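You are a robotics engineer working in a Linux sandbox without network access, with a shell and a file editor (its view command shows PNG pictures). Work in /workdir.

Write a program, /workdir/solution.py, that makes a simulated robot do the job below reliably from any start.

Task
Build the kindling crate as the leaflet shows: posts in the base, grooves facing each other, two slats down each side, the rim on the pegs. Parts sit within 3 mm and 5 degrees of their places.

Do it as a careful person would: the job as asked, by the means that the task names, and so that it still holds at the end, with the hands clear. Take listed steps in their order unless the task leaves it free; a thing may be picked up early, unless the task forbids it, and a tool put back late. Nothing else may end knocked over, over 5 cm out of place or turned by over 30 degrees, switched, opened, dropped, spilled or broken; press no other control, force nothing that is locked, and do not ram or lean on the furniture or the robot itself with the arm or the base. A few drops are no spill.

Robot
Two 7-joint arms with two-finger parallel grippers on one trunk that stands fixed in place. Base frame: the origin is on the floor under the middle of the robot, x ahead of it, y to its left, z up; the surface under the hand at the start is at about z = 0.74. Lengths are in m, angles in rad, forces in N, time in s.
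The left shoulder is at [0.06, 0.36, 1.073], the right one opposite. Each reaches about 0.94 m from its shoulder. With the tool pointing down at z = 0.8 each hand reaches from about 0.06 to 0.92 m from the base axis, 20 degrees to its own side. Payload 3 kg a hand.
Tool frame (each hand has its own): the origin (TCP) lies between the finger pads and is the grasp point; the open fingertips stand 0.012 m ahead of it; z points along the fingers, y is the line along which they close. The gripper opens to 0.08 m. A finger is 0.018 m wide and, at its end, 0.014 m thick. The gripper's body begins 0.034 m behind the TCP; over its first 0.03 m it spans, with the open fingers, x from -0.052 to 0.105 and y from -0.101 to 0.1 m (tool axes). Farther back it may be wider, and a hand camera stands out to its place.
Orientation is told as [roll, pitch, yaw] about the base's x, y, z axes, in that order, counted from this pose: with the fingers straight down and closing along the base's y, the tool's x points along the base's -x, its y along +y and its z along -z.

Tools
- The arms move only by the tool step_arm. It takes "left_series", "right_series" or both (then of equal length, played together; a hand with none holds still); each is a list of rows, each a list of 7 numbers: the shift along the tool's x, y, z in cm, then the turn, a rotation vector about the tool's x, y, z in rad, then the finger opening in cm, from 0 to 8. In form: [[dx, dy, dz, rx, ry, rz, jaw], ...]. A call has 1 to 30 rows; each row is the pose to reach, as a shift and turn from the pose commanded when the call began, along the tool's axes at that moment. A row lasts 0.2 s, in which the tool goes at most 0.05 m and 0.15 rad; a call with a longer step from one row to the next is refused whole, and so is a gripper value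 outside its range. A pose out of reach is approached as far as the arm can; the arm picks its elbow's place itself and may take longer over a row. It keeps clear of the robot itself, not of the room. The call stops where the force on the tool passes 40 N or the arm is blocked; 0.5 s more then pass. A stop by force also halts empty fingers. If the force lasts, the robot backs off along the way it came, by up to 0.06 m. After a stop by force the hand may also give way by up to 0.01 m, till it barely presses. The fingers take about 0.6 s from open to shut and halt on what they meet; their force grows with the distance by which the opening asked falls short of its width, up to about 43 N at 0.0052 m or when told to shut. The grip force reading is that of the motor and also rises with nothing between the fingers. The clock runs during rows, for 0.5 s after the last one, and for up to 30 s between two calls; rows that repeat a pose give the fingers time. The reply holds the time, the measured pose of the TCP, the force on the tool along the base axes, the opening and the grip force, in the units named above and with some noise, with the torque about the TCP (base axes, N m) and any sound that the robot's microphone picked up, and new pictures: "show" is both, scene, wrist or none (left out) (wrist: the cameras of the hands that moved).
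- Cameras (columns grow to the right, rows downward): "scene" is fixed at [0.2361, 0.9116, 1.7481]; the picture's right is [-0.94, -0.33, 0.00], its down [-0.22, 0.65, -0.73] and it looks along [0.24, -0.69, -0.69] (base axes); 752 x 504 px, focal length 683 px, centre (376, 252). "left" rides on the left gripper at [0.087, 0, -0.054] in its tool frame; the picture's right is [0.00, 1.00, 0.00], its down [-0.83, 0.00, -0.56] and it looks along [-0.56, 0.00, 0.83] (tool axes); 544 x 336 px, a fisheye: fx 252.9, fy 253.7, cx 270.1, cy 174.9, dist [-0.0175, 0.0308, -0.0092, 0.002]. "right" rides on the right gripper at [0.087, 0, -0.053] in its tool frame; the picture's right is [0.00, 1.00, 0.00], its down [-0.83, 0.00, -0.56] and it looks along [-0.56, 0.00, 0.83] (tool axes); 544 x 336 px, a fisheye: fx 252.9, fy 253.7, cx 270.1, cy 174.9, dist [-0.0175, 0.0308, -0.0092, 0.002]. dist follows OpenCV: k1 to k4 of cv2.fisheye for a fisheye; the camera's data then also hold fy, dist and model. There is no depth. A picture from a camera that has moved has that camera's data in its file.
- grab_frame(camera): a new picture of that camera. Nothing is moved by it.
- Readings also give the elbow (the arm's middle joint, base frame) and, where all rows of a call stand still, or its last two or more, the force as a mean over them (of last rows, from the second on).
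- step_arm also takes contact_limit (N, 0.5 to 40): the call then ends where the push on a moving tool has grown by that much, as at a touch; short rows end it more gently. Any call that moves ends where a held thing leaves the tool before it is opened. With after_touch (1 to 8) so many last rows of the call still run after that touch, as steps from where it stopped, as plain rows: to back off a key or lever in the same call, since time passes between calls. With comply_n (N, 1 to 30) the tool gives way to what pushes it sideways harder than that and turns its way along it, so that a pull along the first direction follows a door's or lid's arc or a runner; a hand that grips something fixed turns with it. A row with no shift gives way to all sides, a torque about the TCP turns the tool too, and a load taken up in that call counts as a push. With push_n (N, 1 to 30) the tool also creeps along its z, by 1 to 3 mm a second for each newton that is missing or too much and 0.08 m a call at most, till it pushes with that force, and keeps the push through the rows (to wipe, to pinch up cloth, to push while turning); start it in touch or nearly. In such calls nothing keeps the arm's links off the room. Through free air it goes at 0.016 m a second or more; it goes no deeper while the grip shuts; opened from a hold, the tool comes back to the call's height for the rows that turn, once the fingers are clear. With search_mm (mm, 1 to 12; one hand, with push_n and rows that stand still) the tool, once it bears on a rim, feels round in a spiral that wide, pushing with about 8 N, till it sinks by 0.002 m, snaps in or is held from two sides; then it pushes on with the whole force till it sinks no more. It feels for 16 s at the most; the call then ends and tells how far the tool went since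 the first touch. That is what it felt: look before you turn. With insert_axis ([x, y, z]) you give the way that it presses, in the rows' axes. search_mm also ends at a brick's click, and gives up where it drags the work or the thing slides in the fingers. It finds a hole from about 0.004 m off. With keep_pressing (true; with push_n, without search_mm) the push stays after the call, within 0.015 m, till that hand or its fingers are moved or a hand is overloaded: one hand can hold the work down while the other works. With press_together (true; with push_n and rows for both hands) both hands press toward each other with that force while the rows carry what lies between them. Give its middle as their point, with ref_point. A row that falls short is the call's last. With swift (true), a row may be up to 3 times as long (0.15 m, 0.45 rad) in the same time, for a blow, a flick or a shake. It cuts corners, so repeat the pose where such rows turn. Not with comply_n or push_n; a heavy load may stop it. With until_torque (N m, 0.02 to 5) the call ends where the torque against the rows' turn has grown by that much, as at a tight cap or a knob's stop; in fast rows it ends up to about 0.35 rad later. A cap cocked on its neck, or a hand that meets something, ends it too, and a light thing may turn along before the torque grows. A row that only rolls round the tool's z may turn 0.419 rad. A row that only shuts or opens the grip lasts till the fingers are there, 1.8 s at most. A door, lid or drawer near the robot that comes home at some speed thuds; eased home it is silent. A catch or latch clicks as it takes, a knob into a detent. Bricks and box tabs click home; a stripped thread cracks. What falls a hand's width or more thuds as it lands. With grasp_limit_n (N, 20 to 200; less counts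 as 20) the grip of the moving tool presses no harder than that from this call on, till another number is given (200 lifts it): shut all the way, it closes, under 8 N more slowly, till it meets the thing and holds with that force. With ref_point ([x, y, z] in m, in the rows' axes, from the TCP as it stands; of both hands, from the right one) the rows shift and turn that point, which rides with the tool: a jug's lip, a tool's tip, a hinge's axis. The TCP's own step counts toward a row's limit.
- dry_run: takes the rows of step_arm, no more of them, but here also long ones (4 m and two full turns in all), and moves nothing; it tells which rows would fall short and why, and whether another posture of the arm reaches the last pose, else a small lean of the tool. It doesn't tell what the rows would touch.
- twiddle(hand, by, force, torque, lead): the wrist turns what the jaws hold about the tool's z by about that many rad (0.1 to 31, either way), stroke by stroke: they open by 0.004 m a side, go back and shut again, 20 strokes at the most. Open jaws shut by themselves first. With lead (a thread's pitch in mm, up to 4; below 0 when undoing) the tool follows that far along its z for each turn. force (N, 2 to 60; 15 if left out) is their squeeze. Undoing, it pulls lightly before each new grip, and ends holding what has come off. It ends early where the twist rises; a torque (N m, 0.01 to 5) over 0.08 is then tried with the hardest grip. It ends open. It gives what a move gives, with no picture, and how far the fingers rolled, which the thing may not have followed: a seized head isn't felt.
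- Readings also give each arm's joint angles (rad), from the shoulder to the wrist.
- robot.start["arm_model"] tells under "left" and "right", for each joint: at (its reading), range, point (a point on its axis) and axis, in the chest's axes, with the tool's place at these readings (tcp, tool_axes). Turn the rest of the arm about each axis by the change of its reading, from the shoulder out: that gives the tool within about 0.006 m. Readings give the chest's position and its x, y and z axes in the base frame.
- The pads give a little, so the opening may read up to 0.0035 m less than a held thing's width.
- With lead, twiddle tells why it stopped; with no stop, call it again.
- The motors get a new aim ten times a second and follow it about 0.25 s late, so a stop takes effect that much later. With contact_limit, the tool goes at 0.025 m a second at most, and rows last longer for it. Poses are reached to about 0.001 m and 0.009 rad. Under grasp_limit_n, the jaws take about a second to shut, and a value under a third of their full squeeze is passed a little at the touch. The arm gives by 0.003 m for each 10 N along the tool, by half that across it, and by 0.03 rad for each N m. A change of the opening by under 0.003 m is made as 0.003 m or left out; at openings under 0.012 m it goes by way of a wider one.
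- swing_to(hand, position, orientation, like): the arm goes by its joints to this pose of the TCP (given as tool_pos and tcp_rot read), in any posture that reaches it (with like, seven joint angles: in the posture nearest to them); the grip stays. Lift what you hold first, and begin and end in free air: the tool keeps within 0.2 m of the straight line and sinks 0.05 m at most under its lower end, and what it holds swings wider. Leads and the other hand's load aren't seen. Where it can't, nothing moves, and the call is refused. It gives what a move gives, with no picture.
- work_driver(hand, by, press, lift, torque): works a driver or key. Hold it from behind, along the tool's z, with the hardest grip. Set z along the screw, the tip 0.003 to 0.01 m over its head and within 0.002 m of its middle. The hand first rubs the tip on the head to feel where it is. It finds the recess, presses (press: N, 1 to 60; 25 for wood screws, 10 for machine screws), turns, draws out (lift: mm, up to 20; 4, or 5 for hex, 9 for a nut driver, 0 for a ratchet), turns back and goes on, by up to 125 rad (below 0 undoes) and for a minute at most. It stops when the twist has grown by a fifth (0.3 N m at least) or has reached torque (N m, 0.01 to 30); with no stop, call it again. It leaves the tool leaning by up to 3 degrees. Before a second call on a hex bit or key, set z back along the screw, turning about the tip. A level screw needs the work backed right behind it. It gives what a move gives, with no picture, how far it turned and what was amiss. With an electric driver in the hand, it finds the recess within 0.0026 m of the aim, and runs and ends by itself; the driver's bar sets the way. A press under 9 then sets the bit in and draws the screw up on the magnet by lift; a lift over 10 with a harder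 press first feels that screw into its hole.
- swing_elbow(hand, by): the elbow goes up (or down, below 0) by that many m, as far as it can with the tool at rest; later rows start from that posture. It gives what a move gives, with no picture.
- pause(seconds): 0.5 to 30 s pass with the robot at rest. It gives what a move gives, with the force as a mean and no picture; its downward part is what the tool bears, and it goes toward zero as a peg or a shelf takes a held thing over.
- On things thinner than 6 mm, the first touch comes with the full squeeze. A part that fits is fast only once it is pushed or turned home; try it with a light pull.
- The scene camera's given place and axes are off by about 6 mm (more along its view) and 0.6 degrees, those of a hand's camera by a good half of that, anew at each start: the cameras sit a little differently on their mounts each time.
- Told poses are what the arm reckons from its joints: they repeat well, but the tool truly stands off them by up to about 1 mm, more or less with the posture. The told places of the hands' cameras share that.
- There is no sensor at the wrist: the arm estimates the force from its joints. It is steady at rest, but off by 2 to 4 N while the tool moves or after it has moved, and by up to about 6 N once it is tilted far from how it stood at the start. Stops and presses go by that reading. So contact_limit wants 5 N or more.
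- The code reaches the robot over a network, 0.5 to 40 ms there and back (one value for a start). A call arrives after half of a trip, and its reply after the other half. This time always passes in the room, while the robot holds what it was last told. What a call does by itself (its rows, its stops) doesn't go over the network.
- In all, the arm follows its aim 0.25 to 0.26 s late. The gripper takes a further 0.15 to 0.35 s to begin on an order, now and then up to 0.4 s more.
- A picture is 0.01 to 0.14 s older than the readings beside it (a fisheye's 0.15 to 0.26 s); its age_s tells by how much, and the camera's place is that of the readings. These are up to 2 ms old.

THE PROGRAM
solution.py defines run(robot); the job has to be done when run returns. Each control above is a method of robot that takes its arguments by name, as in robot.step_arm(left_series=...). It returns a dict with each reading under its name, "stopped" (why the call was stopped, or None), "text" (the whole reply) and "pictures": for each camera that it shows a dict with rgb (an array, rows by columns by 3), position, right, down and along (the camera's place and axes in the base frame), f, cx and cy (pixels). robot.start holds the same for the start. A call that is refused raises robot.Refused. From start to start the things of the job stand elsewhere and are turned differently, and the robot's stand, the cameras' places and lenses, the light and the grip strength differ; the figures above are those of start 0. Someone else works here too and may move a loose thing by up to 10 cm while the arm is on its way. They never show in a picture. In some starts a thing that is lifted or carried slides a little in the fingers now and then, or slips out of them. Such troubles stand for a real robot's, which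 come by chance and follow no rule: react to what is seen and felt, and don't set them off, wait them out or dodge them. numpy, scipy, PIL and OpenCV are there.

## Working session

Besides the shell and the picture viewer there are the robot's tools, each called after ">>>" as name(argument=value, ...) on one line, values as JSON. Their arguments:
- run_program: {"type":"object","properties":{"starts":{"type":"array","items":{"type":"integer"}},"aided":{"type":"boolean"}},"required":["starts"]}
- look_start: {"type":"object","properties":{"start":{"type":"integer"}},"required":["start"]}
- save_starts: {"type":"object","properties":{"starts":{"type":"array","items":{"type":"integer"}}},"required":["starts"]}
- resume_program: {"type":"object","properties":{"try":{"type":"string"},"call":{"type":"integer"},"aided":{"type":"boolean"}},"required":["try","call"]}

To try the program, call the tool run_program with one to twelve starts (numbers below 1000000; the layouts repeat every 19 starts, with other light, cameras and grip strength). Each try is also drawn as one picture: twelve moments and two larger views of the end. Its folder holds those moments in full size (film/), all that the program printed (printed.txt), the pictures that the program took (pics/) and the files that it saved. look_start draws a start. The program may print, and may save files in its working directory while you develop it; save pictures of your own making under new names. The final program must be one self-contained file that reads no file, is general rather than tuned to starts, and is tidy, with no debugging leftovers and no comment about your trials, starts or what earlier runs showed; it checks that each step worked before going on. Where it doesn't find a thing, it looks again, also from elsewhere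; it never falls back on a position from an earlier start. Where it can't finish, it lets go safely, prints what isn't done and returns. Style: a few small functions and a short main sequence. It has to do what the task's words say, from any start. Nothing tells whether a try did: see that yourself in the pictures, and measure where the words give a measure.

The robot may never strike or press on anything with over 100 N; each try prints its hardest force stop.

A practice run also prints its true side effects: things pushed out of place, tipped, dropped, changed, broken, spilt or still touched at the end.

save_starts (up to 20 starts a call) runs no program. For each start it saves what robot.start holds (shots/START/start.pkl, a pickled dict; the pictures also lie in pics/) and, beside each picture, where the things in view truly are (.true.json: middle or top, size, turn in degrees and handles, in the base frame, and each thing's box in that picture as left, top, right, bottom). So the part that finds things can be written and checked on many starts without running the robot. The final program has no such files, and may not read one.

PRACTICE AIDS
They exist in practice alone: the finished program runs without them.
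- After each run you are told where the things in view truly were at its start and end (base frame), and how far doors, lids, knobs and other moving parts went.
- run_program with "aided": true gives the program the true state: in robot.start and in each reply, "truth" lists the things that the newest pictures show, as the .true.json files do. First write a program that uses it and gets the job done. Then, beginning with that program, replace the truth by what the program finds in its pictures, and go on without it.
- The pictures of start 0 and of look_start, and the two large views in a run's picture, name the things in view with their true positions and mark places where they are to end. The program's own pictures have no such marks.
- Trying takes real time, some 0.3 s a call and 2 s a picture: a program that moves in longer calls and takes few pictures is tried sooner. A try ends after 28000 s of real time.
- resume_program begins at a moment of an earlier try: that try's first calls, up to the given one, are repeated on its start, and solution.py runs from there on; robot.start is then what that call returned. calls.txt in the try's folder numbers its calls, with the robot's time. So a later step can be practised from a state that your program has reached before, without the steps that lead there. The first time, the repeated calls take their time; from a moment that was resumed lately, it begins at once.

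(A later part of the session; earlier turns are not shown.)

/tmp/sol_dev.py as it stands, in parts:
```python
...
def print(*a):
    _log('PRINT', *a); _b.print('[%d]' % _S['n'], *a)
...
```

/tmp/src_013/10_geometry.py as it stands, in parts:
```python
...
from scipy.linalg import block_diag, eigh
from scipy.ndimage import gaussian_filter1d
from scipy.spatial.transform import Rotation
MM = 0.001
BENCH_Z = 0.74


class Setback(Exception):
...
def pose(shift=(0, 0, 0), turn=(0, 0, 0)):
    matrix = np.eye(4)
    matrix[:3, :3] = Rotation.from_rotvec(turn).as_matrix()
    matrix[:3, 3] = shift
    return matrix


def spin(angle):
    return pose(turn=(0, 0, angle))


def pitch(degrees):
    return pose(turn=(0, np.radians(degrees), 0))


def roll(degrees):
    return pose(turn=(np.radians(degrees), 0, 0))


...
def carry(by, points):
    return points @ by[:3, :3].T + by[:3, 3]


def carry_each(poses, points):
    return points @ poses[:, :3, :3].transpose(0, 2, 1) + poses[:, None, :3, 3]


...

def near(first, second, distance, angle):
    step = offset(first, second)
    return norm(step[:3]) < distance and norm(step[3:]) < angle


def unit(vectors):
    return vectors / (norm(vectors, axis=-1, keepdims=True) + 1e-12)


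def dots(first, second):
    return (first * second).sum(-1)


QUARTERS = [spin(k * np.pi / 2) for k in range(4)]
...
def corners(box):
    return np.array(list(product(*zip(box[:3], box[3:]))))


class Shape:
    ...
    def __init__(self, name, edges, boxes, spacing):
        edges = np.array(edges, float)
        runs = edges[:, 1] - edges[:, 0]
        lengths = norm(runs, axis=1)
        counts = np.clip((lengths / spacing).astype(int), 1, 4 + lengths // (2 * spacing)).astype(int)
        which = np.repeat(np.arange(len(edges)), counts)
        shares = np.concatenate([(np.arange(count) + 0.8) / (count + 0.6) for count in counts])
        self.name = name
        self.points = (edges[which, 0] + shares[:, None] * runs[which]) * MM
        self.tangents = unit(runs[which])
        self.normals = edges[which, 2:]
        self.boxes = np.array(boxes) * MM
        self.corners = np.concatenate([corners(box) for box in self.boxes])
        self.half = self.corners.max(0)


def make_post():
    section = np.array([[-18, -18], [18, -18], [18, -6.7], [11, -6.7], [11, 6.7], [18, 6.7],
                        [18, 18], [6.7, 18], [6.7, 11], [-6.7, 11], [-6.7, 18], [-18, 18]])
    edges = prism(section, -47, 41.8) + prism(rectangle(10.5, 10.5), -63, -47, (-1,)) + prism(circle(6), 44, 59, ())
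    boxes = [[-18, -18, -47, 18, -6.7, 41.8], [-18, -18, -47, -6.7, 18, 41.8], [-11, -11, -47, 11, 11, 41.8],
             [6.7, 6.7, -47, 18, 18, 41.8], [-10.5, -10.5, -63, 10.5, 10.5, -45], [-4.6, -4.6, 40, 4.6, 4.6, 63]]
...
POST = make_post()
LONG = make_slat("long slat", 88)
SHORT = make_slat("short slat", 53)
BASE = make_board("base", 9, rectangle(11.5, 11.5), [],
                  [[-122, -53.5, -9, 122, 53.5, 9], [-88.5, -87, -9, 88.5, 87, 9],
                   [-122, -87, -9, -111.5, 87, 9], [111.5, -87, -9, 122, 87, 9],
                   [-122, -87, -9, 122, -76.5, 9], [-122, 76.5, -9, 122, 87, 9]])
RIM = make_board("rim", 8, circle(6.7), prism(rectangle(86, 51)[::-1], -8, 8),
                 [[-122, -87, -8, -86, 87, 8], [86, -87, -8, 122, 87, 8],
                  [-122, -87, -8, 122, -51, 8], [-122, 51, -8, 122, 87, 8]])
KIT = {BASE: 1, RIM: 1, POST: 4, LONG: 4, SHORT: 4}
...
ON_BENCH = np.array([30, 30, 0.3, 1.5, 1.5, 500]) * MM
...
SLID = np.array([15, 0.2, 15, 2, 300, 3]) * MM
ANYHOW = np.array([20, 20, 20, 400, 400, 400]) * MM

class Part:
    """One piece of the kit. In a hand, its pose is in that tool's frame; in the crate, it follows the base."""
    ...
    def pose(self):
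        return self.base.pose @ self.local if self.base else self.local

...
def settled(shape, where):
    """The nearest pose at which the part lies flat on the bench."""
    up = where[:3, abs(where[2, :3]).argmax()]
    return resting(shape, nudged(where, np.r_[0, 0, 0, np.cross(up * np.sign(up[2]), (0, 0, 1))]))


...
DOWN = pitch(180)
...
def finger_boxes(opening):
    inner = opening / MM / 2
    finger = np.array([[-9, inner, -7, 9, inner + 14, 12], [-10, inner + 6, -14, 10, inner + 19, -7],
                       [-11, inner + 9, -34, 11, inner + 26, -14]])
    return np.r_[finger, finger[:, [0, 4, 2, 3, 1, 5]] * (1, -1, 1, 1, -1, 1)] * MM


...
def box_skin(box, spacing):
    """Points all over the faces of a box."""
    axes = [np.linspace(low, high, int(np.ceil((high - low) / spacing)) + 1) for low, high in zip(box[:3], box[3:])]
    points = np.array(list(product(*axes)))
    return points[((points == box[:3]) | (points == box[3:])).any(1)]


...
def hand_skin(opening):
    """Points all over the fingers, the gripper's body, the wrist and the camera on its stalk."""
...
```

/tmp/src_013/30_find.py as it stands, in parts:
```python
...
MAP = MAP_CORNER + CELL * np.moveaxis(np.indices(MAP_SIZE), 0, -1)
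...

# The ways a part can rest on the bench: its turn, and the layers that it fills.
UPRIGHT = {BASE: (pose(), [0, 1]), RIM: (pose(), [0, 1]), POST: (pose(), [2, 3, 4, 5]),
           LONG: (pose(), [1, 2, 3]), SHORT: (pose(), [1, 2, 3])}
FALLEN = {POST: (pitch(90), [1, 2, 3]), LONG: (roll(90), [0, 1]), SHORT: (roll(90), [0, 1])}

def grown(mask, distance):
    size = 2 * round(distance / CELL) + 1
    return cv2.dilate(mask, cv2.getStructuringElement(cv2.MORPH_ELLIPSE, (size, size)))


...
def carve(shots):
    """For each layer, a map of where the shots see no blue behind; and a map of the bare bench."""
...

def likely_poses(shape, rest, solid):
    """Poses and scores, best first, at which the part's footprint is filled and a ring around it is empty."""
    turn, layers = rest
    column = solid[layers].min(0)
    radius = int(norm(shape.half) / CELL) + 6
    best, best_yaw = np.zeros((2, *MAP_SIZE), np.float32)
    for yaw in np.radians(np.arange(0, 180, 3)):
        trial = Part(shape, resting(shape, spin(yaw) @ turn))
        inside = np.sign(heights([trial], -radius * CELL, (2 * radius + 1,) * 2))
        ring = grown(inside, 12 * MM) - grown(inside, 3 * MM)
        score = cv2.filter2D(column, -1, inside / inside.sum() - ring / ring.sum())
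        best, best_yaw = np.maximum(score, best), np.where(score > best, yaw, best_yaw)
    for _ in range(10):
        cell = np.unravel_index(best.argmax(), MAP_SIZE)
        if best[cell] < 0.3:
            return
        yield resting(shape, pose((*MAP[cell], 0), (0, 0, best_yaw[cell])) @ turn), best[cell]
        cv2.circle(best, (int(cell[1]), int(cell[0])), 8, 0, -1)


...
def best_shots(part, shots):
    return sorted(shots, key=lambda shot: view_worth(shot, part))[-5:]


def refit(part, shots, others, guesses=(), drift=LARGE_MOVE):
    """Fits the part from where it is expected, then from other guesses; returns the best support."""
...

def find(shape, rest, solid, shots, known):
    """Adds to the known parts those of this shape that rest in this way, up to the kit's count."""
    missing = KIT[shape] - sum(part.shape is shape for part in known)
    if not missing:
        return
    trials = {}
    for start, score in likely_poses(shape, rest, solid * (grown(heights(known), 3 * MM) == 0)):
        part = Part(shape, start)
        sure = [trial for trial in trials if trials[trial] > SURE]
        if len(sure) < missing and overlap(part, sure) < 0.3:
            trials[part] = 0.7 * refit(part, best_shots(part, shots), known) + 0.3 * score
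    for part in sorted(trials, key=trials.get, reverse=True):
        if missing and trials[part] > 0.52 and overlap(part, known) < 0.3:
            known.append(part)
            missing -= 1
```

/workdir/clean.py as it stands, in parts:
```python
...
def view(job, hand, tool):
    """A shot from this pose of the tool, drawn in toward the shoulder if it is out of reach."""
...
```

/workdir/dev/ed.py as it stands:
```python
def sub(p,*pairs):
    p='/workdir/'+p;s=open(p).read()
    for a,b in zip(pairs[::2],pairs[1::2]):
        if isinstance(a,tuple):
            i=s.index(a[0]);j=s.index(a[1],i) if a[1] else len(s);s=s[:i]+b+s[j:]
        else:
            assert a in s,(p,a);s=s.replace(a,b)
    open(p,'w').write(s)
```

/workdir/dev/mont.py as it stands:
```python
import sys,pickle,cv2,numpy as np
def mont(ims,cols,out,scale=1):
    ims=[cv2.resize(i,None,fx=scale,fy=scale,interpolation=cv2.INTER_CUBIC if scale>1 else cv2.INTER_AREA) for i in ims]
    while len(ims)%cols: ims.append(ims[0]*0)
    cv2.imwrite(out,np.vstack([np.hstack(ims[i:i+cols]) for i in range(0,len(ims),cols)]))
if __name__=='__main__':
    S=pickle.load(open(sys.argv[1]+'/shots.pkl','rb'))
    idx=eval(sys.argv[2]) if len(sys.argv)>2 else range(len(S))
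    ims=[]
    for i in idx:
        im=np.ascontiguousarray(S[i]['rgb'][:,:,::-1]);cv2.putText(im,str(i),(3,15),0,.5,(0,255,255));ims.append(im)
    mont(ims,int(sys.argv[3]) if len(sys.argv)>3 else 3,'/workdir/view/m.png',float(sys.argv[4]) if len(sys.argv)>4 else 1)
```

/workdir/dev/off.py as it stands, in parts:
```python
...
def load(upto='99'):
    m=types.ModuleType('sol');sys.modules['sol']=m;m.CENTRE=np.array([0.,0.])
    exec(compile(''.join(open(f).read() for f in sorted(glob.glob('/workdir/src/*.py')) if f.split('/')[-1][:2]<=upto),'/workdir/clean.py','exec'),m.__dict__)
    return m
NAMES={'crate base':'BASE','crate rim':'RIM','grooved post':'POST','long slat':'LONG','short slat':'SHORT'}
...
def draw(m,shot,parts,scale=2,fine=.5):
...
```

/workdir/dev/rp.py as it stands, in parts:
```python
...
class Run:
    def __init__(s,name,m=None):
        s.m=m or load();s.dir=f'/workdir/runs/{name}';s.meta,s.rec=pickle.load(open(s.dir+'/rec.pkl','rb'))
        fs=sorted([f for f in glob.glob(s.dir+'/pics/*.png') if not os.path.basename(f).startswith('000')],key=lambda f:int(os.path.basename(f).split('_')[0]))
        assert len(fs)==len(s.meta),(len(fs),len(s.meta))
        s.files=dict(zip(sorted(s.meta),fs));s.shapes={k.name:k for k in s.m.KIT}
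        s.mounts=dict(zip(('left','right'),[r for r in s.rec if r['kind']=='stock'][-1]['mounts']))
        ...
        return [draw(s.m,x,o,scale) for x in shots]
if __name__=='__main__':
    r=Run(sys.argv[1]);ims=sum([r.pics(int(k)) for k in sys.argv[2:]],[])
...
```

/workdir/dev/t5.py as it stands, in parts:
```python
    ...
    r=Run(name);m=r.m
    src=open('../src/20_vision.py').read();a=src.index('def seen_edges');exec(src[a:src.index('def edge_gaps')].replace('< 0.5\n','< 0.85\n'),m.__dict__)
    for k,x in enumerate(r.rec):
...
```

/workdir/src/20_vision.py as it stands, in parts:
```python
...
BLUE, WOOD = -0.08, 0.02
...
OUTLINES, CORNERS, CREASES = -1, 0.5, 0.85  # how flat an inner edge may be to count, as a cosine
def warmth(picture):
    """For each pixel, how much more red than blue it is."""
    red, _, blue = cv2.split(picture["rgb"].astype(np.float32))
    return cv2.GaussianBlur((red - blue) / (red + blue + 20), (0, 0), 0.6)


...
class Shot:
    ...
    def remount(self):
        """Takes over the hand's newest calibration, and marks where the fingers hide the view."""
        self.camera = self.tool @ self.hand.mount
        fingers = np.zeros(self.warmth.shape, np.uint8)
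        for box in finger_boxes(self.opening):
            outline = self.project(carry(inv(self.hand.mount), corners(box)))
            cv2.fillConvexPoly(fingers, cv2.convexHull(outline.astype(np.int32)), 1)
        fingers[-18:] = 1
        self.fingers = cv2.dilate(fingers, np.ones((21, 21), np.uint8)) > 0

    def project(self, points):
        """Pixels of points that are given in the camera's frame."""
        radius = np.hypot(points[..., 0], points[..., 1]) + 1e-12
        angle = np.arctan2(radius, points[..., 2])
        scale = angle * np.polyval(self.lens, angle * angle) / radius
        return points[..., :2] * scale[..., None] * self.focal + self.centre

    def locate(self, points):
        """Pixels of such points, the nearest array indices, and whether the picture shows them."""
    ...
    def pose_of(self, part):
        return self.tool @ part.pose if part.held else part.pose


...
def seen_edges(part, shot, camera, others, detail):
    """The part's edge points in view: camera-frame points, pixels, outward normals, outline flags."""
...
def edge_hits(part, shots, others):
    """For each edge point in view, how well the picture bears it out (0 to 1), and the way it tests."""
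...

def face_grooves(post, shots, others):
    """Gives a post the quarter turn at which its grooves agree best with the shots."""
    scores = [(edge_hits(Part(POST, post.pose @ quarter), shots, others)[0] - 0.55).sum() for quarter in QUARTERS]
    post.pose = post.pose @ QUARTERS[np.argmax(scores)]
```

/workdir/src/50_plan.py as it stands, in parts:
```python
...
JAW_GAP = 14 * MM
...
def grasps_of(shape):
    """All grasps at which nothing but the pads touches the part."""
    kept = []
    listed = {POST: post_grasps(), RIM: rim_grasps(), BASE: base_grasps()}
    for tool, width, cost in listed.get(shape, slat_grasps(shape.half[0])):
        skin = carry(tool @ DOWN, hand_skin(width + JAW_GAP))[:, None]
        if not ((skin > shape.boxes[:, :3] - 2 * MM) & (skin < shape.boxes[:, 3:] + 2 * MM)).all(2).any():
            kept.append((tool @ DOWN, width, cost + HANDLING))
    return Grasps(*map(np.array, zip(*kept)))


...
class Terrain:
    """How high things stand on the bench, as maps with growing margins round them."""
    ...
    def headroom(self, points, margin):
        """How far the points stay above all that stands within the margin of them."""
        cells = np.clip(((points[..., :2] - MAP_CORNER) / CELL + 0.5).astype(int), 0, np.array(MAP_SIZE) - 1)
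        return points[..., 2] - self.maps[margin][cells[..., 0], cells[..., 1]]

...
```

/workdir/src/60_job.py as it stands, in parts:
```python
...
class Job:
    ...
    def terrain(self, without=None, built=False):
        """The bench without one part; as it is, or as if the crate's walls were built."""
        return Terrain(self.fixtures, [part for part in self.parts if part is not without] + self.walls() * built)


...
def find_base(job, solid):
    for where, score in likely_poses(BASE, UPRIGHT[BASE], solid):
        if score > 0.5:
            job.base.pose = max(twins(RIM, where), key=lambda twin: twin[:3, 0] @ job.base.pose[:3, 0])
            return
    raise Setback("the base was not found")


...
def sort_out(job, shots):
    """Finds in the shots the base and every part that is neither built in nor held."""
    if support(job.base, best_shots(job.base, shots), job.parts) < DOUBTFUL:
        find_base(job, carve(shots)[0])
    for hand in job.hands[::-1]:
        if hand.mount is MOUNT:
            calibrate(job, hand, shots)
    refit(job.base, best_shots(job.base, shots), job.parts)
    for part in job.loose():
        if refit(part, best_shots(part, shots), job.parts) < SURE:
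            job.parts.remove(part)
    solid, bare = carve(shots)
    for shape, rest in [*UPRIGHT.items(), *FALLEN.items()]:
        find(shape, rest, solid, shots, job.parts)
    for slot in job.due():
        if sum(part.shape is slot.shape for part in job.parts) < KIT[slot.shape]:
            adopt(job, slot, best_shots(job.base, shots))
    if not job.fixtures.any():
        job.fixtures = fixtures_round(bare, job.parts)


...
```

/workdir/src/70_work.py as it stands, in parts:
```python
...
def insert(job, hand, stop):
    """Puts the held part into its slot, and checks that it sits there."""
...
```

```bash
cd /workdir/dev; cut -c1-120 /tmp/ev1.txt | grep -v "^calls" | uniq -f1 | head -70; export OMP_NUM_THREADS=1; cat > dr.py <<'E'
from rp import *
def cases(pat='019_*',m=None):
    for d in sorted(glob.glob('/workdir/runs/'+pat)):
        r=Run(os.path.basename(d),m);m=r.m
        for k,x in enumerate(r.rec):
            if x['kind']=='drop':
                T={}
                for i,_ in x['shots']:
                    for t in r.meta[i]['truth']:
                        if t['name'] in NAMES and not any(np.linalg.norm(np.subtract(c,t['centre']))<.004 for c in T): T[tuple(t['centre'])]=t
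                miss=[t for c,t in T.items() if min(np.linalg.norm(o[1][:3,3]-c) for o in x['others'])>.0025]
                false=[o for o in x['others'] if min(np.linalg.norm(o[1][:3,3]-c) for c in T)>.0025]
                yield r,k,list(T.values()),miss,false
if __name__=='__main__':
    for r,k,T,miss,false in cases():
        print(r.dir[-2:],k,len(T),'miss',[(t['name'][-9:],t['centre'],t['tilt']) for t in miss],'FALSE'*bool(false),[(o[0],o[1][:3,3].round(3).tolist()) for o in false] or '')
E
python dr.py
```

```text
[136] Trying again: a post is not where it was.
== start 0 _fallenPOST score 3
[145] Trying again: a post slid in the fingers.
== start 1 _fallenPOST score 13
[103] Trying again: a post is not where it was.
[239] Trying again: a post does not sit in its place.
[279] MOCK load hits post [0.55 0.08 0.8 ]
[366] MOCK load hits post [0.61 0.17 0.88]
== start 2 _fallenPOST score 12
[160] Trying again: a post is not where it was.
[197] MOCK hand hits post [ 0.74 -0.07  0.85]
== start 3 _fallenPOST score 12
[410] Trying again: a long slat caught on its way in.
== start 0 _fallenLONG score 13
[408] Trying again: a long slat slid in the fingers.
== start 1 _fallenLONG score 13
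[133] Trying again: a post is not where it was.
== start 2 _fallenLONG score 13
[138] Trying again: a post is not where it was.
[174] MOCK hand hits post [ 0.74 -0.07  0.85]
== start 3 _fallenLONG score 13
== start 0 _fallenSHORT score 13
[410] Trying again: a short slat slid in the fingers.
== start 1 _fallenSHORT score 13
[133] Trying again: a post is not where it was.
== start 2 _fallenSHORT score 13
[165] Trying again: a post is not where it was.
[201] MOCK hand hits post [ 0.74 -0.07  0.85]
== start 3 _fallenSHORT score 13
40 61 14 miss [('oved post', [0.538, 0.044, 0.821], 0)]  
40 98 14 miss [('oved post', [0.538, 0.044, 0.821], 0)]  
40 155 14 miss [('oved post', [0.538, 0.044, 0.821], 0), ('hort slat', [0.58, -0.067, 0.757], 85)]  
40 213 14 miss [('oved post', [0.538, 0.044, 0.821], 0), ('hort slat', [0.58, -0.068, 0.757], 85), ('crate rim', [0.547, 0.069, 0.766], 0)]  
41 73 14 miss [('oved post', [0.533, -0.051, 0.776], 90)]  
41 108 14 miss [('oved post', [0.533, -0.051, 0.776], 90), ('oved post', [0.631, 0.191, 0.774], 90)]  
41 153 14 miss [('oved post', [0.533, -0.051, 0.776], 90), ('oved post', [0.631, 0.191, 0.774], 90)]  
41 195 14 miss [('oved post', [0.533, -0.051, 0.776], 90), ('oved post', [0.831, 0.049, 0.758], 90), ('crate rim', [0.727, -0.061, 0.814], 32)] FALSE [('post', [0.828, 0.053, 0.758])]
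42 68 14 miss [('oved post', [0.709, 0.116, 0.821], 0)]  
42 103 14 miss [('oved post', [0.495, -0.098, 0.758], 90), ('oved post', [0.709, 0.116, 0.821], 0)] FALSE [('post', [0.498, -0.093, 0.758])]
42 150 14 miss [('oved post', [0.495, -0.098, 0.758], 90), ('oved post', [0.709, 0.116, 0.821], 0), ('long slat', [0.755, -0.113, 0.752], 81)] FALSE [('post', [0.497, -0.093, 0.758]), ('long slat', [0.755, -0.111, 0.747])]
42 207 14 miss [('oved post', [0.613, 0.035, 0.806], 3), ('oved post', [0.495, -0.098, 0.758], 90), ('oved post', [0.664, 0.083, 0.803], 54), ('long slat', [0.755, -0.113, 0.752], 81), ('crate rim', [0.774, 0.176, 0.766], 0)] FALSE [('post', [0.617, 0.037, 0.805]), ('post', [0.498, -0.093, 0.758]), ('long slat', [0.755, -0.111, 0.747])]
48 61 14 miss [('oved post', [0.722, 0.09, 0.758], 90)] FALSE [('post', [0.722, 0.095, 0.758])]
48 93 14 miss [('oved post', [0.722, 0.09, 0.758], 90)] FALSE [('post', [0.722, 0.095, 0.758])]
48 120 14 miss [('oved post', [0.722, 0.09, 0.758], 90), ('crate rim', [0.553, 0.108, 0.766], 0)] FALSE [('post', [0.722, 0.095, 0.758])]
49 68 14 miss [('oved post', [0.534, 0.017, 0.821], 0)]  
49 103 14 miss [('oved post', [0.534, 0.017, 0.821], 0), ('oved post', [0.749, 0.163, 0.819], 0)]  
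49 157 14 miss [('oved post', [0.534, 0.017, 0.821], 0), ('oved post', [0.749, 0.163, 0.819], 0), ('long slat', [0.686, -0.033, 0.777], 90)]  
49 209 14 miss [('oved post', [0.445, -0.043, 0.758], 90), ('long slat', [0.699, -0.057, 0.776], 90), ('long slat', [0.733, 0.018, 0.762], 0), ('crate rim', [0.644, 0.083, 0.812], 26)] FALSE [('post', [0.444, -0.039, 0.758])]
51 69 14 miss [('oved post', [0.653, -0.072, 0.776], 90)]  
51 104 14 miss [('oved post', [0.653, -0.072, 0.776], 90)]  
51 160 14 miss [('oved post', [0.653, -0.072, 0.776], 90), ('long slat', [0.554, 0.001, 0.764], 90)]  
51 216 14 miss [('oved post', [0.65, -0.074, 0.776], 90), ('long slat', [0.551, -0.002, 0.77], 94), ('crate rim', [0.564, -0.033, 0.789], 15)]  
52 61 14 miss [('oved post', [0.504, 0.144, 0.821], 0)]  
52 96 14 miss [('oved post', [0.504, 0.144, 0.821], 0)]  
52 153 14 miss [('oved post', [0.504, 0.144, 0.821], 0), ('long slat', [0.548, -0.021, 0.754], 116)] FALSE [('long slat', [0.548, -0.019, 0.748])]
52 213 14 miss [('oved post', [0.504, 0.144, 0.821], 0), ('long slat', [0.548, -0.021, 0.754], 116), ('crate rim', [0.307, 0.107, 0.763], 7)] FALSE [('long slat', [0.548, -0.019, 0.748])]
54 66 14 miss [('oved post', [0.677, 0.099, 0.821], 0)] FALSE [('post', [1.128, 0.747, 0.758])]
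54 101 14 miss [('oved post', [0.677, 0.099, 0.821], 0)]  
54 146 14 miss [('oved post', [0.677, 0.099, 0.821], 0), ('long slat', [0.644, 0.188, 0.764], 90)] FALSE [('long slat', [1.133, 0.732, 0.762])]
54 213 14 miss [('oved post', [0.678, 0.1, 0.821], 0), ('long slat', [0.625, -0.099, 0.762], 6), ('long slat', [0.644, 0.189, 0.764], 90), ('hort slat', [0.764, -0.105, 0.762], 1), ('crate rim', [0.624, -0.044, 0.783], 6)] FALSE [('long slat', [0.622, -0.099, 0.762]), ('long slat', [0.757, -0.071, 0.762])]
```

```bash
cd /workdir/dev && python - <<'E'
from ed import sub
sub('src/10_geometry.py',
'ANYHOW = np.array([20, 20, 20, 400, 400, 400]) * MM','ASKEW = np.array([2, 2, 2, 40, 40, 40]) * MM',
'''def near(first''','''def jittered(poses, spread):
    """The poses, each moved at random by about this spread."""
    steps = RANDOM.normal(0, spread, (len(poses), 6))
    moved = poses.copy()
    moved[:, :3, :3] = Rotation.from_rotvec(steps[:, 3:]).as_matrix() @ poses[:, :3, :3]
    moved[:, :3, 3] += steps[:, :3]
    return moved


def near(first''',
'BENCH_Z = 0.74\n','BENCH_Z = 0.74\nRANDOM = np.random.default_rng(0)\n')
sub('src/20_vision.py',
('        fingers = np.zeros(self.warmth.shape','    def project'),'''        self.fingers = self.cover([carry(self.tool, corners(box)) for box in finger_boxes(self.opening)], 10)
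        self.fingers[-28:] = True

    def cover(self, solids, margin):
        """The pixels that these convex solids, each given by points, cover or come within the margin of."""
        mask = np.zeros(self.warmth.shape, np.uint8)
        for points in solids:
            pixels = self.project(carry(inv(self.camera), points))
            cv2.fillConvexPoly(mask, cv2.convexHull(np.rint(pixels).astype(np.int32)), 1)
        return cv2.dilate(mask, np.ones((2 * margin + 1,) * 2, np.uint8)) > 0

''',
('def face_grooves',None),'''def face_grooves(post, shots, others):
    """Gives a post the quarter turn that agrees best with the shots; one that lies may be end for end, too."""
    ends = [pose()] + [pose((0, 0, -5.2 * MM)) @ pitch(180)] * int(post.pose[2, 2] < 0.9)
    trials = [Part(POST, post.pose @ end @ quarter) for end, quarter in product(ends, QUARTERS)]
    post.pose = max(trials, key=lambda trial: (edge_hits(trial, shots, others)[0] - 0.55).sum()).pose


''')
sub('src/30_find.py',
('# The ways a part can rest','def grown'),'''# The layers that each shape fills as it is laid out on the bench.
FILLS = {BASE: [0, 1], RIM: [0, 1], POST: [2, 3, 4, 5], LONG: [1, 2, 3], SHORT: [1, 2, 3]}


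''',
'def likely_poses(shape, rest, solid):','def likely_poses(shape, solid):',
'''    turn, layers = rest
    column = solid[layers].min(0)
''','''    column = solid[FILLS[shape]].min(0)
''','spin(yaw) @ turn)','spin(yaw))','best_yaw[cell])) @ turn)','best_yaw[cell])))',
'''def find(shape, rest, solid, shots, known):
    """Adds to the known parts those of this shape that rest in this way, up to the kit's count."""
    missing = KIT[shape] - sum(part.shape is shape for part in known)
''','''def lacking(shape, known):
    return KIT[shape] - sum(part.shape is shape for part in known)


def find(shape, solid, shots, known):
    """Adds to the known parts those of this shape that stand on the bench, up to the kit's count."""
    missing = lacking(shape, known)
''','likely_poses(shape, rest, solid *','likely_poses(shape, solid *')
sub('src/60_job.py','likely_poses(BASE, UPRIGHT[BASE], solid)','likely_poses(BASE, solid)',
'''    for shape, rest in [*UPRIGHT.items(), *FALLEN.items()]:
        find(shape, rest, solid, shots, job.parts)
''','''    for shape in KIT:
        find(shape, solid * (job.fixtures == 0), shots, job.parts)
''','if sum(part.shape is slot.shape for part in job.parts) < KIT[slot.shape]:','if lacking(slot.shape, job.parts):')
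open('/workdir/src/35_stray.py','w').write('''# ---------------------------------------------------------------- finding parts that fell

# The ways in which a part comes to rest.
RESTS = {POST: [pose(), pitch(90)], LONG: [pose(), roll(90)], SHORT: [pose(), roll(90)], RIM: [pose()]}


def clues(shot, known, blur):
    """What the known parts do not account for: a map that favours stray wood, and one of stray edges.

    An edge is a complex number whose angle is twice that of its normal.
    """
    wood = shot.warmth > WOOD
    solids = [carry(shot.pose_of(part), box_skin(box, 0.04)) for part in known for box in part.shape.boxes]
    stray = cv2.dilate((wood & ~shot.cover(solids, 2)).astype(np.float32), np.ones((3, 3)))
    to_wood = cv2.distanceTransform((shot.warmth < BLUE).astype(np.uint8), cv2.DIST_L2, 3)
    down, right = np.gradient(np.log(cv2.GaussianBlur(shot.layers[..., :3].mean(2), (0, 0), 0.7) + 0.04))
    edges = (right + 1j * down) ** 2 / (right ** 2 + down ** 2 + 0.05 ** 2)
    seen = np.concatenate([seen_edges(part, shot, shot.camera, known, CORNERS)[0] for part in known])
    edges[shot.cover(carry(shot.camera, seen)[:, None], 2)] = 0
    return (gaussian_filter(0.3 * stray - 0.15 * np.clip(to_wood - 1.5, 0, 12), blur / 2),
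            blur * (gaussian_filter(edges, blur) - gaussian_filter(edges, 3 * blur)))


def likeness(shape, poses, shots, maps):
    """How well a part at each of the poses accounts for the clues."""
    some = RANDOM.choice(np.flatnonzero(dots(shape.normals[:, 0], shape.normals[:, 1]) < CORNERS), 70, False)
    total, weight = np.zeros((2, len(poses)))
    for shot, (area, edges) in zip(shots, maps):
        to_camera = inv(shot.camera) @ poses
        points = carry_each(to_camera, shape.points[some]).reshape(-1, 3)
        ahead = carry_each(to_camera, (shape.points + MM * shape.tangents)[some]).reshape(-1, 3)
        rays = inv(to_camera)[:, None, :3, 3] - shape.points[some]
        facing = (dots(shape.normals[some], rays[:, :, None]) > 0).any(2).ravel()
        pixels, cells, shown = shot.locate(points)
        normals = unit(shot.project(ahead) - pixels) @ (1j, -1)
        weights = (shown / dots(points, points)).reshape(len(poses), -1)
        total += dots(weights, (area[cells] + facing * (edges[cells] / normals ** 2).real).reshape(weights.shape))
        weight += weights.sum(1)
    return total / (weight + 300)


def scattered(shape, solid, terrain):
    """Random poses at which the part rests on the bench or on other things, wherever there is wood."""
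    spots = MAP[grown((solid[1:].max(0) > 0.8).astype(np.uint8), 0.07 * (shape is RIM)) > 0]
    spots = spots[terrain.headroom(np.c_[spots, np.full(len(spots), BENCH_Z + 0.14)], 0) > 0]
    poses = np.repeat(RESTS[shape], 20000, axis=0)
    poses[:, :2, 3] = RANDOM.choice(spots, len(poses))
    poses = jittered(poses, [MM, MM, 0, 0, 0, 9])
    poses[::3] = jittered(poses[::3], [0, 0, 0, 0.3, 0.3, 0])
    poses[:, 2, 3] -= terrain.headroom(carry_each(poses, shape.points[::5]), 0).min(1)
    return poses


def intrudes(part, others):
    """Whether the part would have to reach into the bench or into another part."""
    points = carry(part.pose, part.shape.points)
    inside = [other.shape.holds(carry(inv(other.pose), points), -2 * MM) for other in others if not other.held]
    return np.any([*inside, points[:, 2] < BENCH_Z - 2 * MM], axis=0).mean() > 0.02


def find_stray(shape, solid, shots, known, terrain):
    """Finds a part however it lies, by breeding random poses; adds it to the known ones and tells if it did."""
    poses = scattered(shape, solid, terrain)[:, None]
    for blur, count, spread in ((3, 400, 5), (3, 200, 4), (2, 100, 3), (2, 60, 2), (1.2, 40, 1), (1.2, 40, 0)):
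        maps = [clues(shot, known, blur) for shot in shots]
        batches = np.array_split(poses.reshape(-1, 4, 4), 20)
        scores = np.concatenate([likeness(shape, batch, shots, maps) for batch in batches]).reshape(len(poses), -1)
        best = poses[np.arange(len(poses)), scores.argmax(1)][np.argsort(-scores.max(1))[:count]]
        spread = spread * MM * np.repeat([1, 1.5 / norm(shape.half)], 3)
        poses = np.stack([best] + [jittered(best, spread * k / 30) for k in range(10, 40)], 1)
    trials = {}
    for start in best:
        part = Part(shape, start, ASKEW)
        if len(trials) < 6 and not any(near(start, other.pose, 3 * MM, 9) for other in trials):
            trials[part] = refit(part, best_shots(part, shots), known) * (not intrudes(part, known))
    part = max(trials, key=trials.get)
    find_stray.log = [(round(v, 2), k.pose) for k, v in trials.items()], scores.max()
    if near(part.pose, settled(shape, part.pose), 1.5 * MM, 0.04):
        part.play = ON_BENCH
    known += [part] * bool(trials[part] > 0.52)
    return part in known


''')
sub('src/10_geometry.py','from scipy.ndimage import gaussian_filter1d','from scipy.ndimage import gaussian_filter, gaussian_filter1d',
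'''        self.half = self.corners.max(0)
''','''        self.half = self.corners.max(0)
        self.sample = RANDOM.permutation(np.flatnonzero(dots(self.normals[:, 0], self.normals[:, 1]) < 0.5))[:70]

    def holds(self, points, margin):
        """Which of the points lie inside the shape, grown by the margin."""
        points = points[:, None]
        return ((points > self.boxes[:, :3] - margin) & (points < self.boxes[:, 3:] + margin)).all(2).any(1)
''')
sub('src/35_stray.py','    some = RANDOM.choice(np.flatnonzero(dots(shape.normals[:, 0], shape.normals[:, 1]) < CORNERS), 70, False)\n','    some = shape.sample\n')
sub('src/50_plan.py',('        skin = carry(tool @ DOWN','            kept.append'),'''        if not shape.holds(carry(tool @ DOWN, hand_skin(width + JAW_GAP)), 2 * MM).any():
''')
E
cat > hs.py <<'E'
from dr import *
m=load()
for r,k,T,miss,false in cases(sys.argv[1],m):
    if len(sys.argv)>2 and k!=int(sys.argv[2]): continue
    _,shots,parts=r.get(k);fx=[x for x in r.rec if x['kind']=='stock'][0]['fixtures'].astype(np.float32)
    shots=shots[:8] if k%2 else shots[8:]
    known=[p for p in parts if p.pose[2,2]>.99 and min(np.linalg.norm(p.pose[:3,3]-t['centre']) for t in T)<.006]
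    todo=[t for t in T if min(np.linalg.norm(p.pose[:3,3]-t['centre']) for p in known)>.006]
    solid=m.carve(shots)[0]*(fx==0);t0=time.time();out=[]
    for s in (m.RIM,m.POST,m.LONG,m.SHORT):
        while m.lacking(s,known):
            ok=m.find_stray(s,solid,shots,known,m.Terrain(fx,known));tr,sc=m.find_stray.log
            err=lambda w:min([np.linalg.norm(w[:3,3]-t['centre'])*1000 for t in todo if t['name'].endswith(s.name)]+[999])
            v,w=max(tr,key=lambda x:x[0])
            out.append('%s %s %.2f e%.1f (wrong %.2f right %.2f)'%(s.name[:5],'ok' if ok and err(w)<2.5 else 'FALSE' if ok else 'MISS',v,err(w),max([a for a,b in tr if err(b)>6]+[0]),max([a for a,b in tr if err(b)<6]+[-1])))
            if not ok: break
    print(r.dir[-2:],k,'%.0fs'%(time.time()-t0),'; '.join(out),flush=True)
E
export OMP_NUM_THREADS=1; grep == /tmp/ev1.txt | tail -6; (timeout 560 python hs.py '019_start4[0-8]' > /tmp/h1.txt 2>&1 & timeout 560 python hs.py '019_start[45][1249]' > /tmp/h2.txt 2>&1; wait); cat /tmp/h1.txt; grep -v "^4[12]" /tmp/h2.txt
```

```text
== start 3 _fallenLONG score 13
== start 0 _fallenSHORT score 13
== start 1 _fallenSHORT score 13
== start 2 _fallenSHORT score 13
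== start 3 _fallenSHORT score 13
== start 4 _drop4 score 13
40 61 24s post MISS 0.38 e409.1 (wrong 0.38 right -1.00)
40 98 24s post MISS 0.46 e710.4 (wrong 0.46 right -1.00)
40 155 77s post ok 0.77 e0.9 (wrong 0.44 right 0.77); post MISS 0.40 e395.1 (wrong 0.40 right -1.00); short MISS 0.45 e363.7 (wrong 0.45 right -1.00)
40 213 71s rim MISS 0.38 e727.2 (wrong 0.38 right -1.00); post MISS 0.35 e374.6 (wrong 0.35 right -1.00); short FALSE 0.54 e366.4 (wrong 0.54 right -1.00)
41 73 28s post MISS 0.41 e347.4 (wrong 0.41 right -1.00)
41 108 27s post MISS 0.40 e360.0 (wrong 0.40 right -1.00)
41 153 55s post MISS 0.42 e333.6 (wrong 0.42 right -1.00); short MISS 0.39 e545.7 (wrong 0.39 right -1.00)
41 195 99s rim MISS 0.28 e296.6 (wrong 0.28 right -1.00); post FALSE 0.77 e2.8 (wrong 0.40 right 0.77); post MISS 0.38 e86.6 (wrong 0.38 right -1.00); short MISS 0.19 e807.0 (wrong 0.19 right -1.00)
42 68 26s post MISS 0.38 e215.6 (wrong 0.38 right -1.00)
42 103 27s post MISS 0.43 e227.7 (wrong 0.43 right -1.00)
49 68 28s post MISS 0.25 e682.5 (wrong 0.25 right -1.00)
```

```bash
cd /workdir/dev && pkill -f ev.py; tail -4 /tmp/ev1.txt; ps aux | grep python | head -3; cat > hv.py <<'E'
from dr import *
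m=load()
for r,k,T,miss,false in cases('019_start'+sys.argv[1],m):
    if k!=int(sys.argv[2]): continue
    _,shots,parts=r.get(k);fx=[x for x in r.rec if x['kind']=='stock'][0]['fixtures'].astype(np.float32)
    shots=shots[:8] if k%2 else shots[8:]
    known=[p for p in parts if p.pose[2,2]>.99 and min(np.linalg.norm(p.pose[:3,3]-t['centre']) for t in T)<.006]
    solid=m.carve(shots)[0]*(fx==0)
    s=shots[3];a,e=m.clues(s,known,2)
    g=lambda x:cv2.cvtColor(np.clip(x,0,255).astype(np.uint8),cv2.COLOR_GRAY2BGR)
    mont([draw(m,s,known,1),g(128+200*a),g(abs(e)*400),cv2.resize(g(solid[1:].max(0)*200+(fx>0)*50)[::-1,::-1],(544,336))],2,'../view/a.png',1.2)
E
OMP_NUM_THREADS=1 python hv.py 41 108
```

```text
[610] Trying again: no part that is needed can be gripped.
[629] Trying again: no part that is needed can be gripped.
calls 631 pics 201 real 336 cpu 246 seated 11
== start 4 _drop7 score 11
agent     4509 19.7  0.0      0     0 ?        Zl   03:15   5:15 [python3.13] <defunct>
agent     4777  0.0  0.0   4320  2664 ?        S    03:42   0:00 grep python
```

View /workdir/view/a.png

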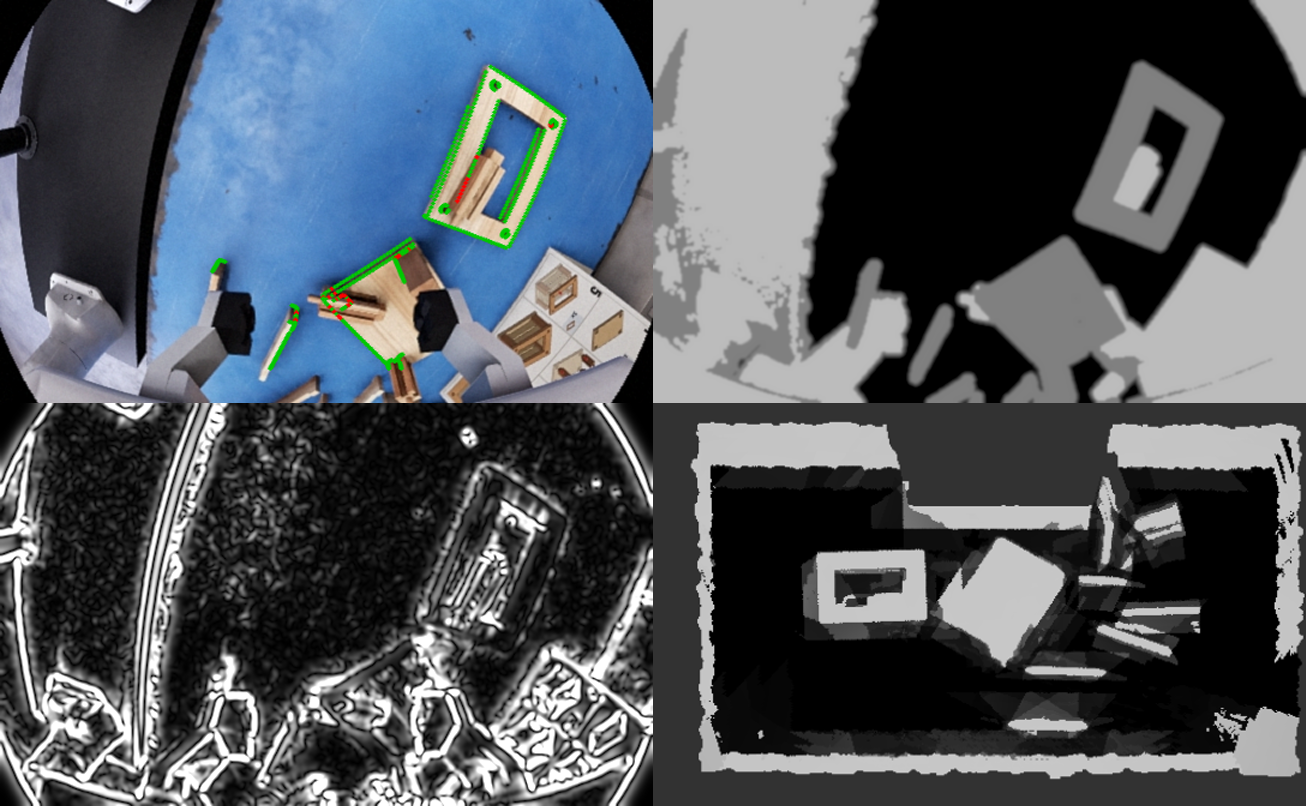

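```bash
cd /workdir/dev && python - <<'E'
from ed import sub
sub('src/35_stray.py',
('def clues','def intrudes'),'''def clues(shot, known, bench):
    """What the known parts do not account for: a map that favours stray wood, and one of stray edges.

    An edge is a complex number whose angle is twice that of its normal.
    """
    spots = carry(inv(shot.camera), np.insert(MAP[bench], 2, BENCH_Z, axis=1))
    on_bench = np.zeros(shot.warmth.shape, np.uint8)
    on_bench[shot.locate(spots)[1]] = 1
    on_bench = cv2.dilate(on_bench, np.ones((5, 5)))
    solids = [carry(shot.pose_of(part), box_skin(box, 0.04)) for part in known for box in part.shape.boxes]
    stray = cv2.dilate(on_bench * (shot.warmth > WOOD) * ~shot.cover(solids, 2), np.ones((3, 3)))
    to_wood = cv2.distanceTransform((shot.warmth < BLUE).astype(np.uint8), cv2.DIST_L2, 3)
    down, right = np.gradient(np.log(gaussian_filter(shot.layers[..., :3].mean(2), 0.7) + 0.04))
    edges = on_bench * (right + 1j * down) ** 2 / (right ** 2 + down ** 2 + 0.05 ** 2)
    seen = np.concatenate([seen_edges(part, shot, shot.camera, known, detail)[0]
                           for part, detail in product(known, (OUTLINES, CORNERS))])
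    edges[shot.cover(carry(shot.camera, seen)[:, None], 2)] = 0
    return 0.3 * stray - 0.15 * np.clip(to_wood - 1.5, 0, 12), edges


def likeness(shape, poses, shot, area, edges):
    """How well a part at each of the poses accounts for a shot's clues: weighted sums, and their weights."""
    to_camera = (inv(shot.camera) @ poses).astype(np.float32)
    own, tangents, sides = (some[shape.sample].astype(np.float32) for some in (shape.points, shape.tangents, shape.normals))
    points, ahead = (carry_each(to_camera, some).reshape(-1, 3) for some in (own, own + MM * tangents))
    toward = np.inner(inv(to_camera)[:, :3, 3], sides) > dots(sides, own[:, None])
    pixels, cells, shown = shot.locate(points)
    along = (shot.project(ahead) - pixels).view(np.complex64)[:, 0] + 1e-6
    scores = area[cells] - (toward[..., 0] | toward[..., 1]).ravel() * (edges[cells] * along.conj() / along).real
    weights = shown.reshape(len(poses), -1) / norm(to_camera[:, :3, 3:], axis=1) ** 2
    return np.array([dots(weights, scores.reshape(weights.shape)), weights.sum(1)])


def breed(shape, poses, shots, maps):
    """The best of the poses, best first, each improved by random changes."""
    broods = poses[:, None]
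    for blur, count, spread in ((3, 400, 5), (3, 200, 4), (2, 100, 3), (2, 60, 2), (1.2, 40, 1), (1.2, 40, 0)):
        batches, sums = np.array_split(broods.reshape(-1, 4, 4), 30), 0
        for shot, (area, edges) in zip(shots, maps):
            soft = gaussian_filter(area, blur / 2), blur * (gaussian_filter(edges, blur) - gaussian_filter(edges, 3 * blur))
            sums += np.hstack([likeness(shape, batch, shot, *soft) for batch in batches])
        scores = (sums[0] / (sums[1] + 300)).reshape(len(broods), -1)
        poses = broods[np.arange(len(broods)), scores.argmax(1)][np.argsort(-scores.max(1))[:count]]
        spread = spread * MM * np.repeat([1, 1.5 / norm(shape.half)], 3)
        broods = np.stack([jittered(poses, spread * share) for share in np.linspace(0, 1.5, 30)], 1)
    return poses


def scattered(shape, spots, terrain):
    """Random poses at which the part rests on the bench or on other things, over these spots."""
    poses = np.repeat(RESTS[shape], 20000, axis=0)
    poses[:, :2, 3] = RANDOM.choice(spots, len(poses))
    poses = jittered(poses, [MM, MM, 0, 0, 0, 9])
    poses[::3] = jittered(poses[::3], [0, 0, 0, 0.3, 0.3, 0])
    poses[:, 2, 3] -= terrain.headroom(carry_each(poses, shape.points[::5]), 0).min(1)
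    return poses


''',
('def find_stray','        part = Part(shape, start, ASKEW)'),'''def find_stray(shape, solid, shots, known, fixtures):
    """Finds a part however it lies; adds it to the known ones and tells if it did."""
    bench = grown(fixtures, 12 * MM) == 0
    filled = grown((bench & (solid[1:4].min(0) > 0.8) | bench & (solid[:2].min(0) > 0.8)).astype(np.uint8), 0.07 if shape is RIM else 0.006)
    poses = scattered(shape, MAP[filled > 0], Terrain(fixtures, known))
    trials = {}
    for start in breed(shape, poses, shots, [clues(shot, known, bench) for shot in shots]):
''','], scores.max()','], 0')
sub('dev/hs.py','m.Terrain(fx,known))','fx)')
E
export OMP_NUM_THREADS=1; (timeout 570 python hs.py '019_start4[0-8]' > /tmp/h1.txt 2>&1 & (timeout 570 sh -c "python hs.py '019_start49'; python hs.py '019_start5*'") > /tmp/h2.txt 2>&1; wait); cat /tmp/h1.txt /tmp/h2.txt
```

```text
/workdir/clean.py:678: RuntimeWarning: invalid value encountered in add
  outward = tools[:, :3, 3] - 0.207 * along - self.shoulder
/workdir/clean.py:679: RuntimeWarning: overflow encountered in multiply
  return self.shoulder + outward - 0.088 * unit(outward - dots(outward, along)[:, None] * along)
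/workdir/clean.py:679: RuntimeWarning: invalid value encountered in divide
  return self.shoulder + outward - 0.088 * unit(outward - dots(outward, along)[:, None] * along)
/workdir/clean.py:679: RuntimeWarning: invalid value encountered in multiply
  return self.shoulder + outward - 0.088 * unit(outward - dots(outward, along)[:, None] * along)
/workdir/clean.py:101: RuntimeWarning: invalid value encountered in multiply
  
40 61 12s post MISS 0.16 e62.9 (wrong 0.16 right -1.00)
numpy/_core/_methods.py:51: RuntimeWarning: invalid value encountered in reduce
  return umr_sum(a, axis, dtype, out, keepdims, initial, where)
40 98 10s post MISS 0.08 e107.1 (wrong 0.08 right -1.00)
/workdir/clean.py:691: RuntimeWarning: invalid value encountered in add
  first, way = self.to_polar(start), self.to_polar(goal) - self.to_polar(start)
40 155 21s post MISS 0.15 e70.8 (wrong 0.15 right -1.00); short MISS 0.29 e78.7 (wrong 0.29 right -1.00)
40 213 28s rim MISS 0.16 e147.0 (wrong 0.16 right -1.00); post MISS 0.27 e36.0 (wrong 0.27 right -1.00); short MISS 0.25 e220.4 (wrong 0.25 right -1.00)
41 73 10s post MISS 0.34 e626.5 (wrong 0.34 right -1.00)
41 108 9s post MISS 0.27 e631.1 (wrong 0.27 right -1.00)
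41 153 18s post MISS 0.47 e558.7 (wrong 0.47 right -1.00); short MISS 0.22 e270.0 (wrong 0.22 right -1.00)
41 195 26s rim MISS 0.00 e618.0 (wrong 0.00 right -1.00); post MISS 0.34 e112.1 (wrong 0.34 right -1.00); short MISS 0.33 e474.5 (wrong 0.33 right -1.00)
42 68 12s post MISS 0.26 e36.8 (wrong 0.26 right -1.00)
42 103 10s post MISS 0.26 e82.7 (wrong 0.26 right -1.00)
42 150 20s post MISS 0.26 e33.1 (wrong 0.26 right -1.00); long  MISS 0.26 e136.2 (wrong 0.26 right -1.00)
42 207 26s rim MISS 0.00 e378.0 (wrong 0.00 right -1.00); post MISS 0.48 e499.2 (wrong 0.48 right -1.00); long  MISS 0.25 e51.3 (wrong 0.25 right -1.00)
48 61 11s post MISS 0.11 e167.8 (wrong 0.11 right -1.00)
48 93 9s post MISS 0.13 e711.0 (wrong 0.13 right -1.00)
48 120 19s rim MISS 0.19 e170.2 (wrong 0.19 right -1.00); post MISS 0.26 e67.2 (wrong 0.26 right -1.00)
/workdir/clean.py:678: RuntimeWarning: invalid value encountered in add
  outward = tools[:, :3, 3] - 0.207 * along - self.shoulder
/workdir/clean.py:679: RuntimeWarning: overflow encountered in multiply
  return self.shoulder + outward - 0.088 * unit(outward - dots(outward, along)[:, None] * along)
/workdir/clean.py:679: RuntimeWarning: invalid value encountered in divide
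  return self.shoulder + outward - 0.088 * unit(outward - dots(outward, along)[:, None] * along)
/workdir/clean.py:679: RuntimeWarning: invalid value encountered in multiply
  return self.shoulder + outward - 0.088 * unit(outward - dots(outward, along)[:, None] * along)
/workdir/clean.py:101: RuntimeWarning: invalid value encountered in multiply
  
numpy/_core/_methods.py:51: RuntimeWarning: invalid value encountered in reduce
  return umr_sum(a, axis, dtype, out, keepdims, initial, where)
49 68 11s post MISS 0.27 e53.3 (wrong 0.27 right -1.00)
49 103 11s post MISS 0.15 e45.3 (wrong 0.15 right -1.00)
49 157 18s post MISS 0.00 e610.1 (wrong 0.00 right -1.00); long  MISS 0.21 e99.3 (wrong 0.21 right -1.00)
49 209 37s rim MISS 0.00 e751.0 (wrong 0.00 right -1.00); post FALSE 0.72 e2.8 (wrong 0.27 right 0.72); post MISS 0.23 e226.5 (wrong 0.23 right -1.00); long  MISS 0.21 e140.1 (wrong 0.21 right -1.00)
/workdir/clean.py:678: RuntimeWarning: invalid value encountered in add
  outward = tools[:, :3, 3] - 0.207 * along - self.shoulder
/workdir/clean.py:679: RuntimeWarning: overflow encountered in multiply
  return self.shoulder + outward - 0.088 * unit(outward - dots(outward, along)[:, None] * along)
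/workdir/clean.py:679: RuntimeWarning: invalid value encountered in divide
  return self.shoulder + outward - 0.088 * unit(outward - dots(outward, along)[:, None] * along)
/workdir/clean.py:101: RuntimeWarning: invalid value encountered in multiply
  
/workdir/clean.py:679: RuntimeWarning: invalid value encountered in multiply
  return self.shoulder + outward - 0.088 * unit(outward - dots(outward, along)[:, None] * along)
51 69 12s post MISS 0.25 e667.2 (wrong 0.25 right -1.00)
51 104 10s post MISS 0.32 e27.7 (wrong 0.32 right -1.00)
51 160 19s post MISS 0.22 e688.7 (wrong 0.22 right -1.00); long  MISS 0.22 e86.8 (wrong 0.22 right -1.00)
51 216 27s rim MISS 0.18 e122.8 (wrong 0.18 right -1.00); post MISS 0.30 e51.8 (wrong 0.30 right -1.00); long  MISS 0.25 e33.5 (wrong 0.25 right -1.00)
52 61 11s post MISS 0.19 e65.1 (wrong 0.19 right -1.00)
52 96 9s post MISS 0.00 e999.0 (wrong 0.00 right -1.00)
52 153 20s post MISS 0.27 e88.4 (wrong 0.27 right -1.00); long  MISS 0.39 e869.1 (wrong 0.39 right -1.00)
numpy/_core/_methods.py:51: RuntimeWarning: invalid value encountered in reduce
  return umr_sum(a, axis, dtype, out, keepdims, initial, where)
52 213 38s rim FALSE 0.95 e961.9 (wrong 0.95 right -1.00); post ok 0.74 e1.8 (wrong 0.28 right 0.74); post MISS 0.21 e52.9 (wrong 0.21 right -1.00); long  MISS 0.00 e723.6 (wrong 0.00 right -1.00)
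54 66 11s post MISS 0.20 e49.3 (wrong 0.20 right -1.00)
54 101 12s post MISS 0.26 e32.5 (wrong 0.26 right -1.00)
54 146 20s post MISS 0.31 e677.2 (wrong 0.31 right -1.00); long  MISS 0.26 e90.7 (wrong 0.26 right -1.00)
/workdir/clean.py:691: RuntimeWarning: invalid value encountered in add
  first, way = self.to_polar(start), self.to_polar(goal) - self.to_polar(start)
54 213 36s rim MISS 0.25 e145.6 (wrong 0.25 right -1.00); post MISS 0.29 e34.3 (wrong 0.29 right -1.00); long  MISS 0.28 e155.3 (wrong 0.28 right -1.00); short MISS 0.32 e413.6 (wrong 0.32 right -1.00)
```

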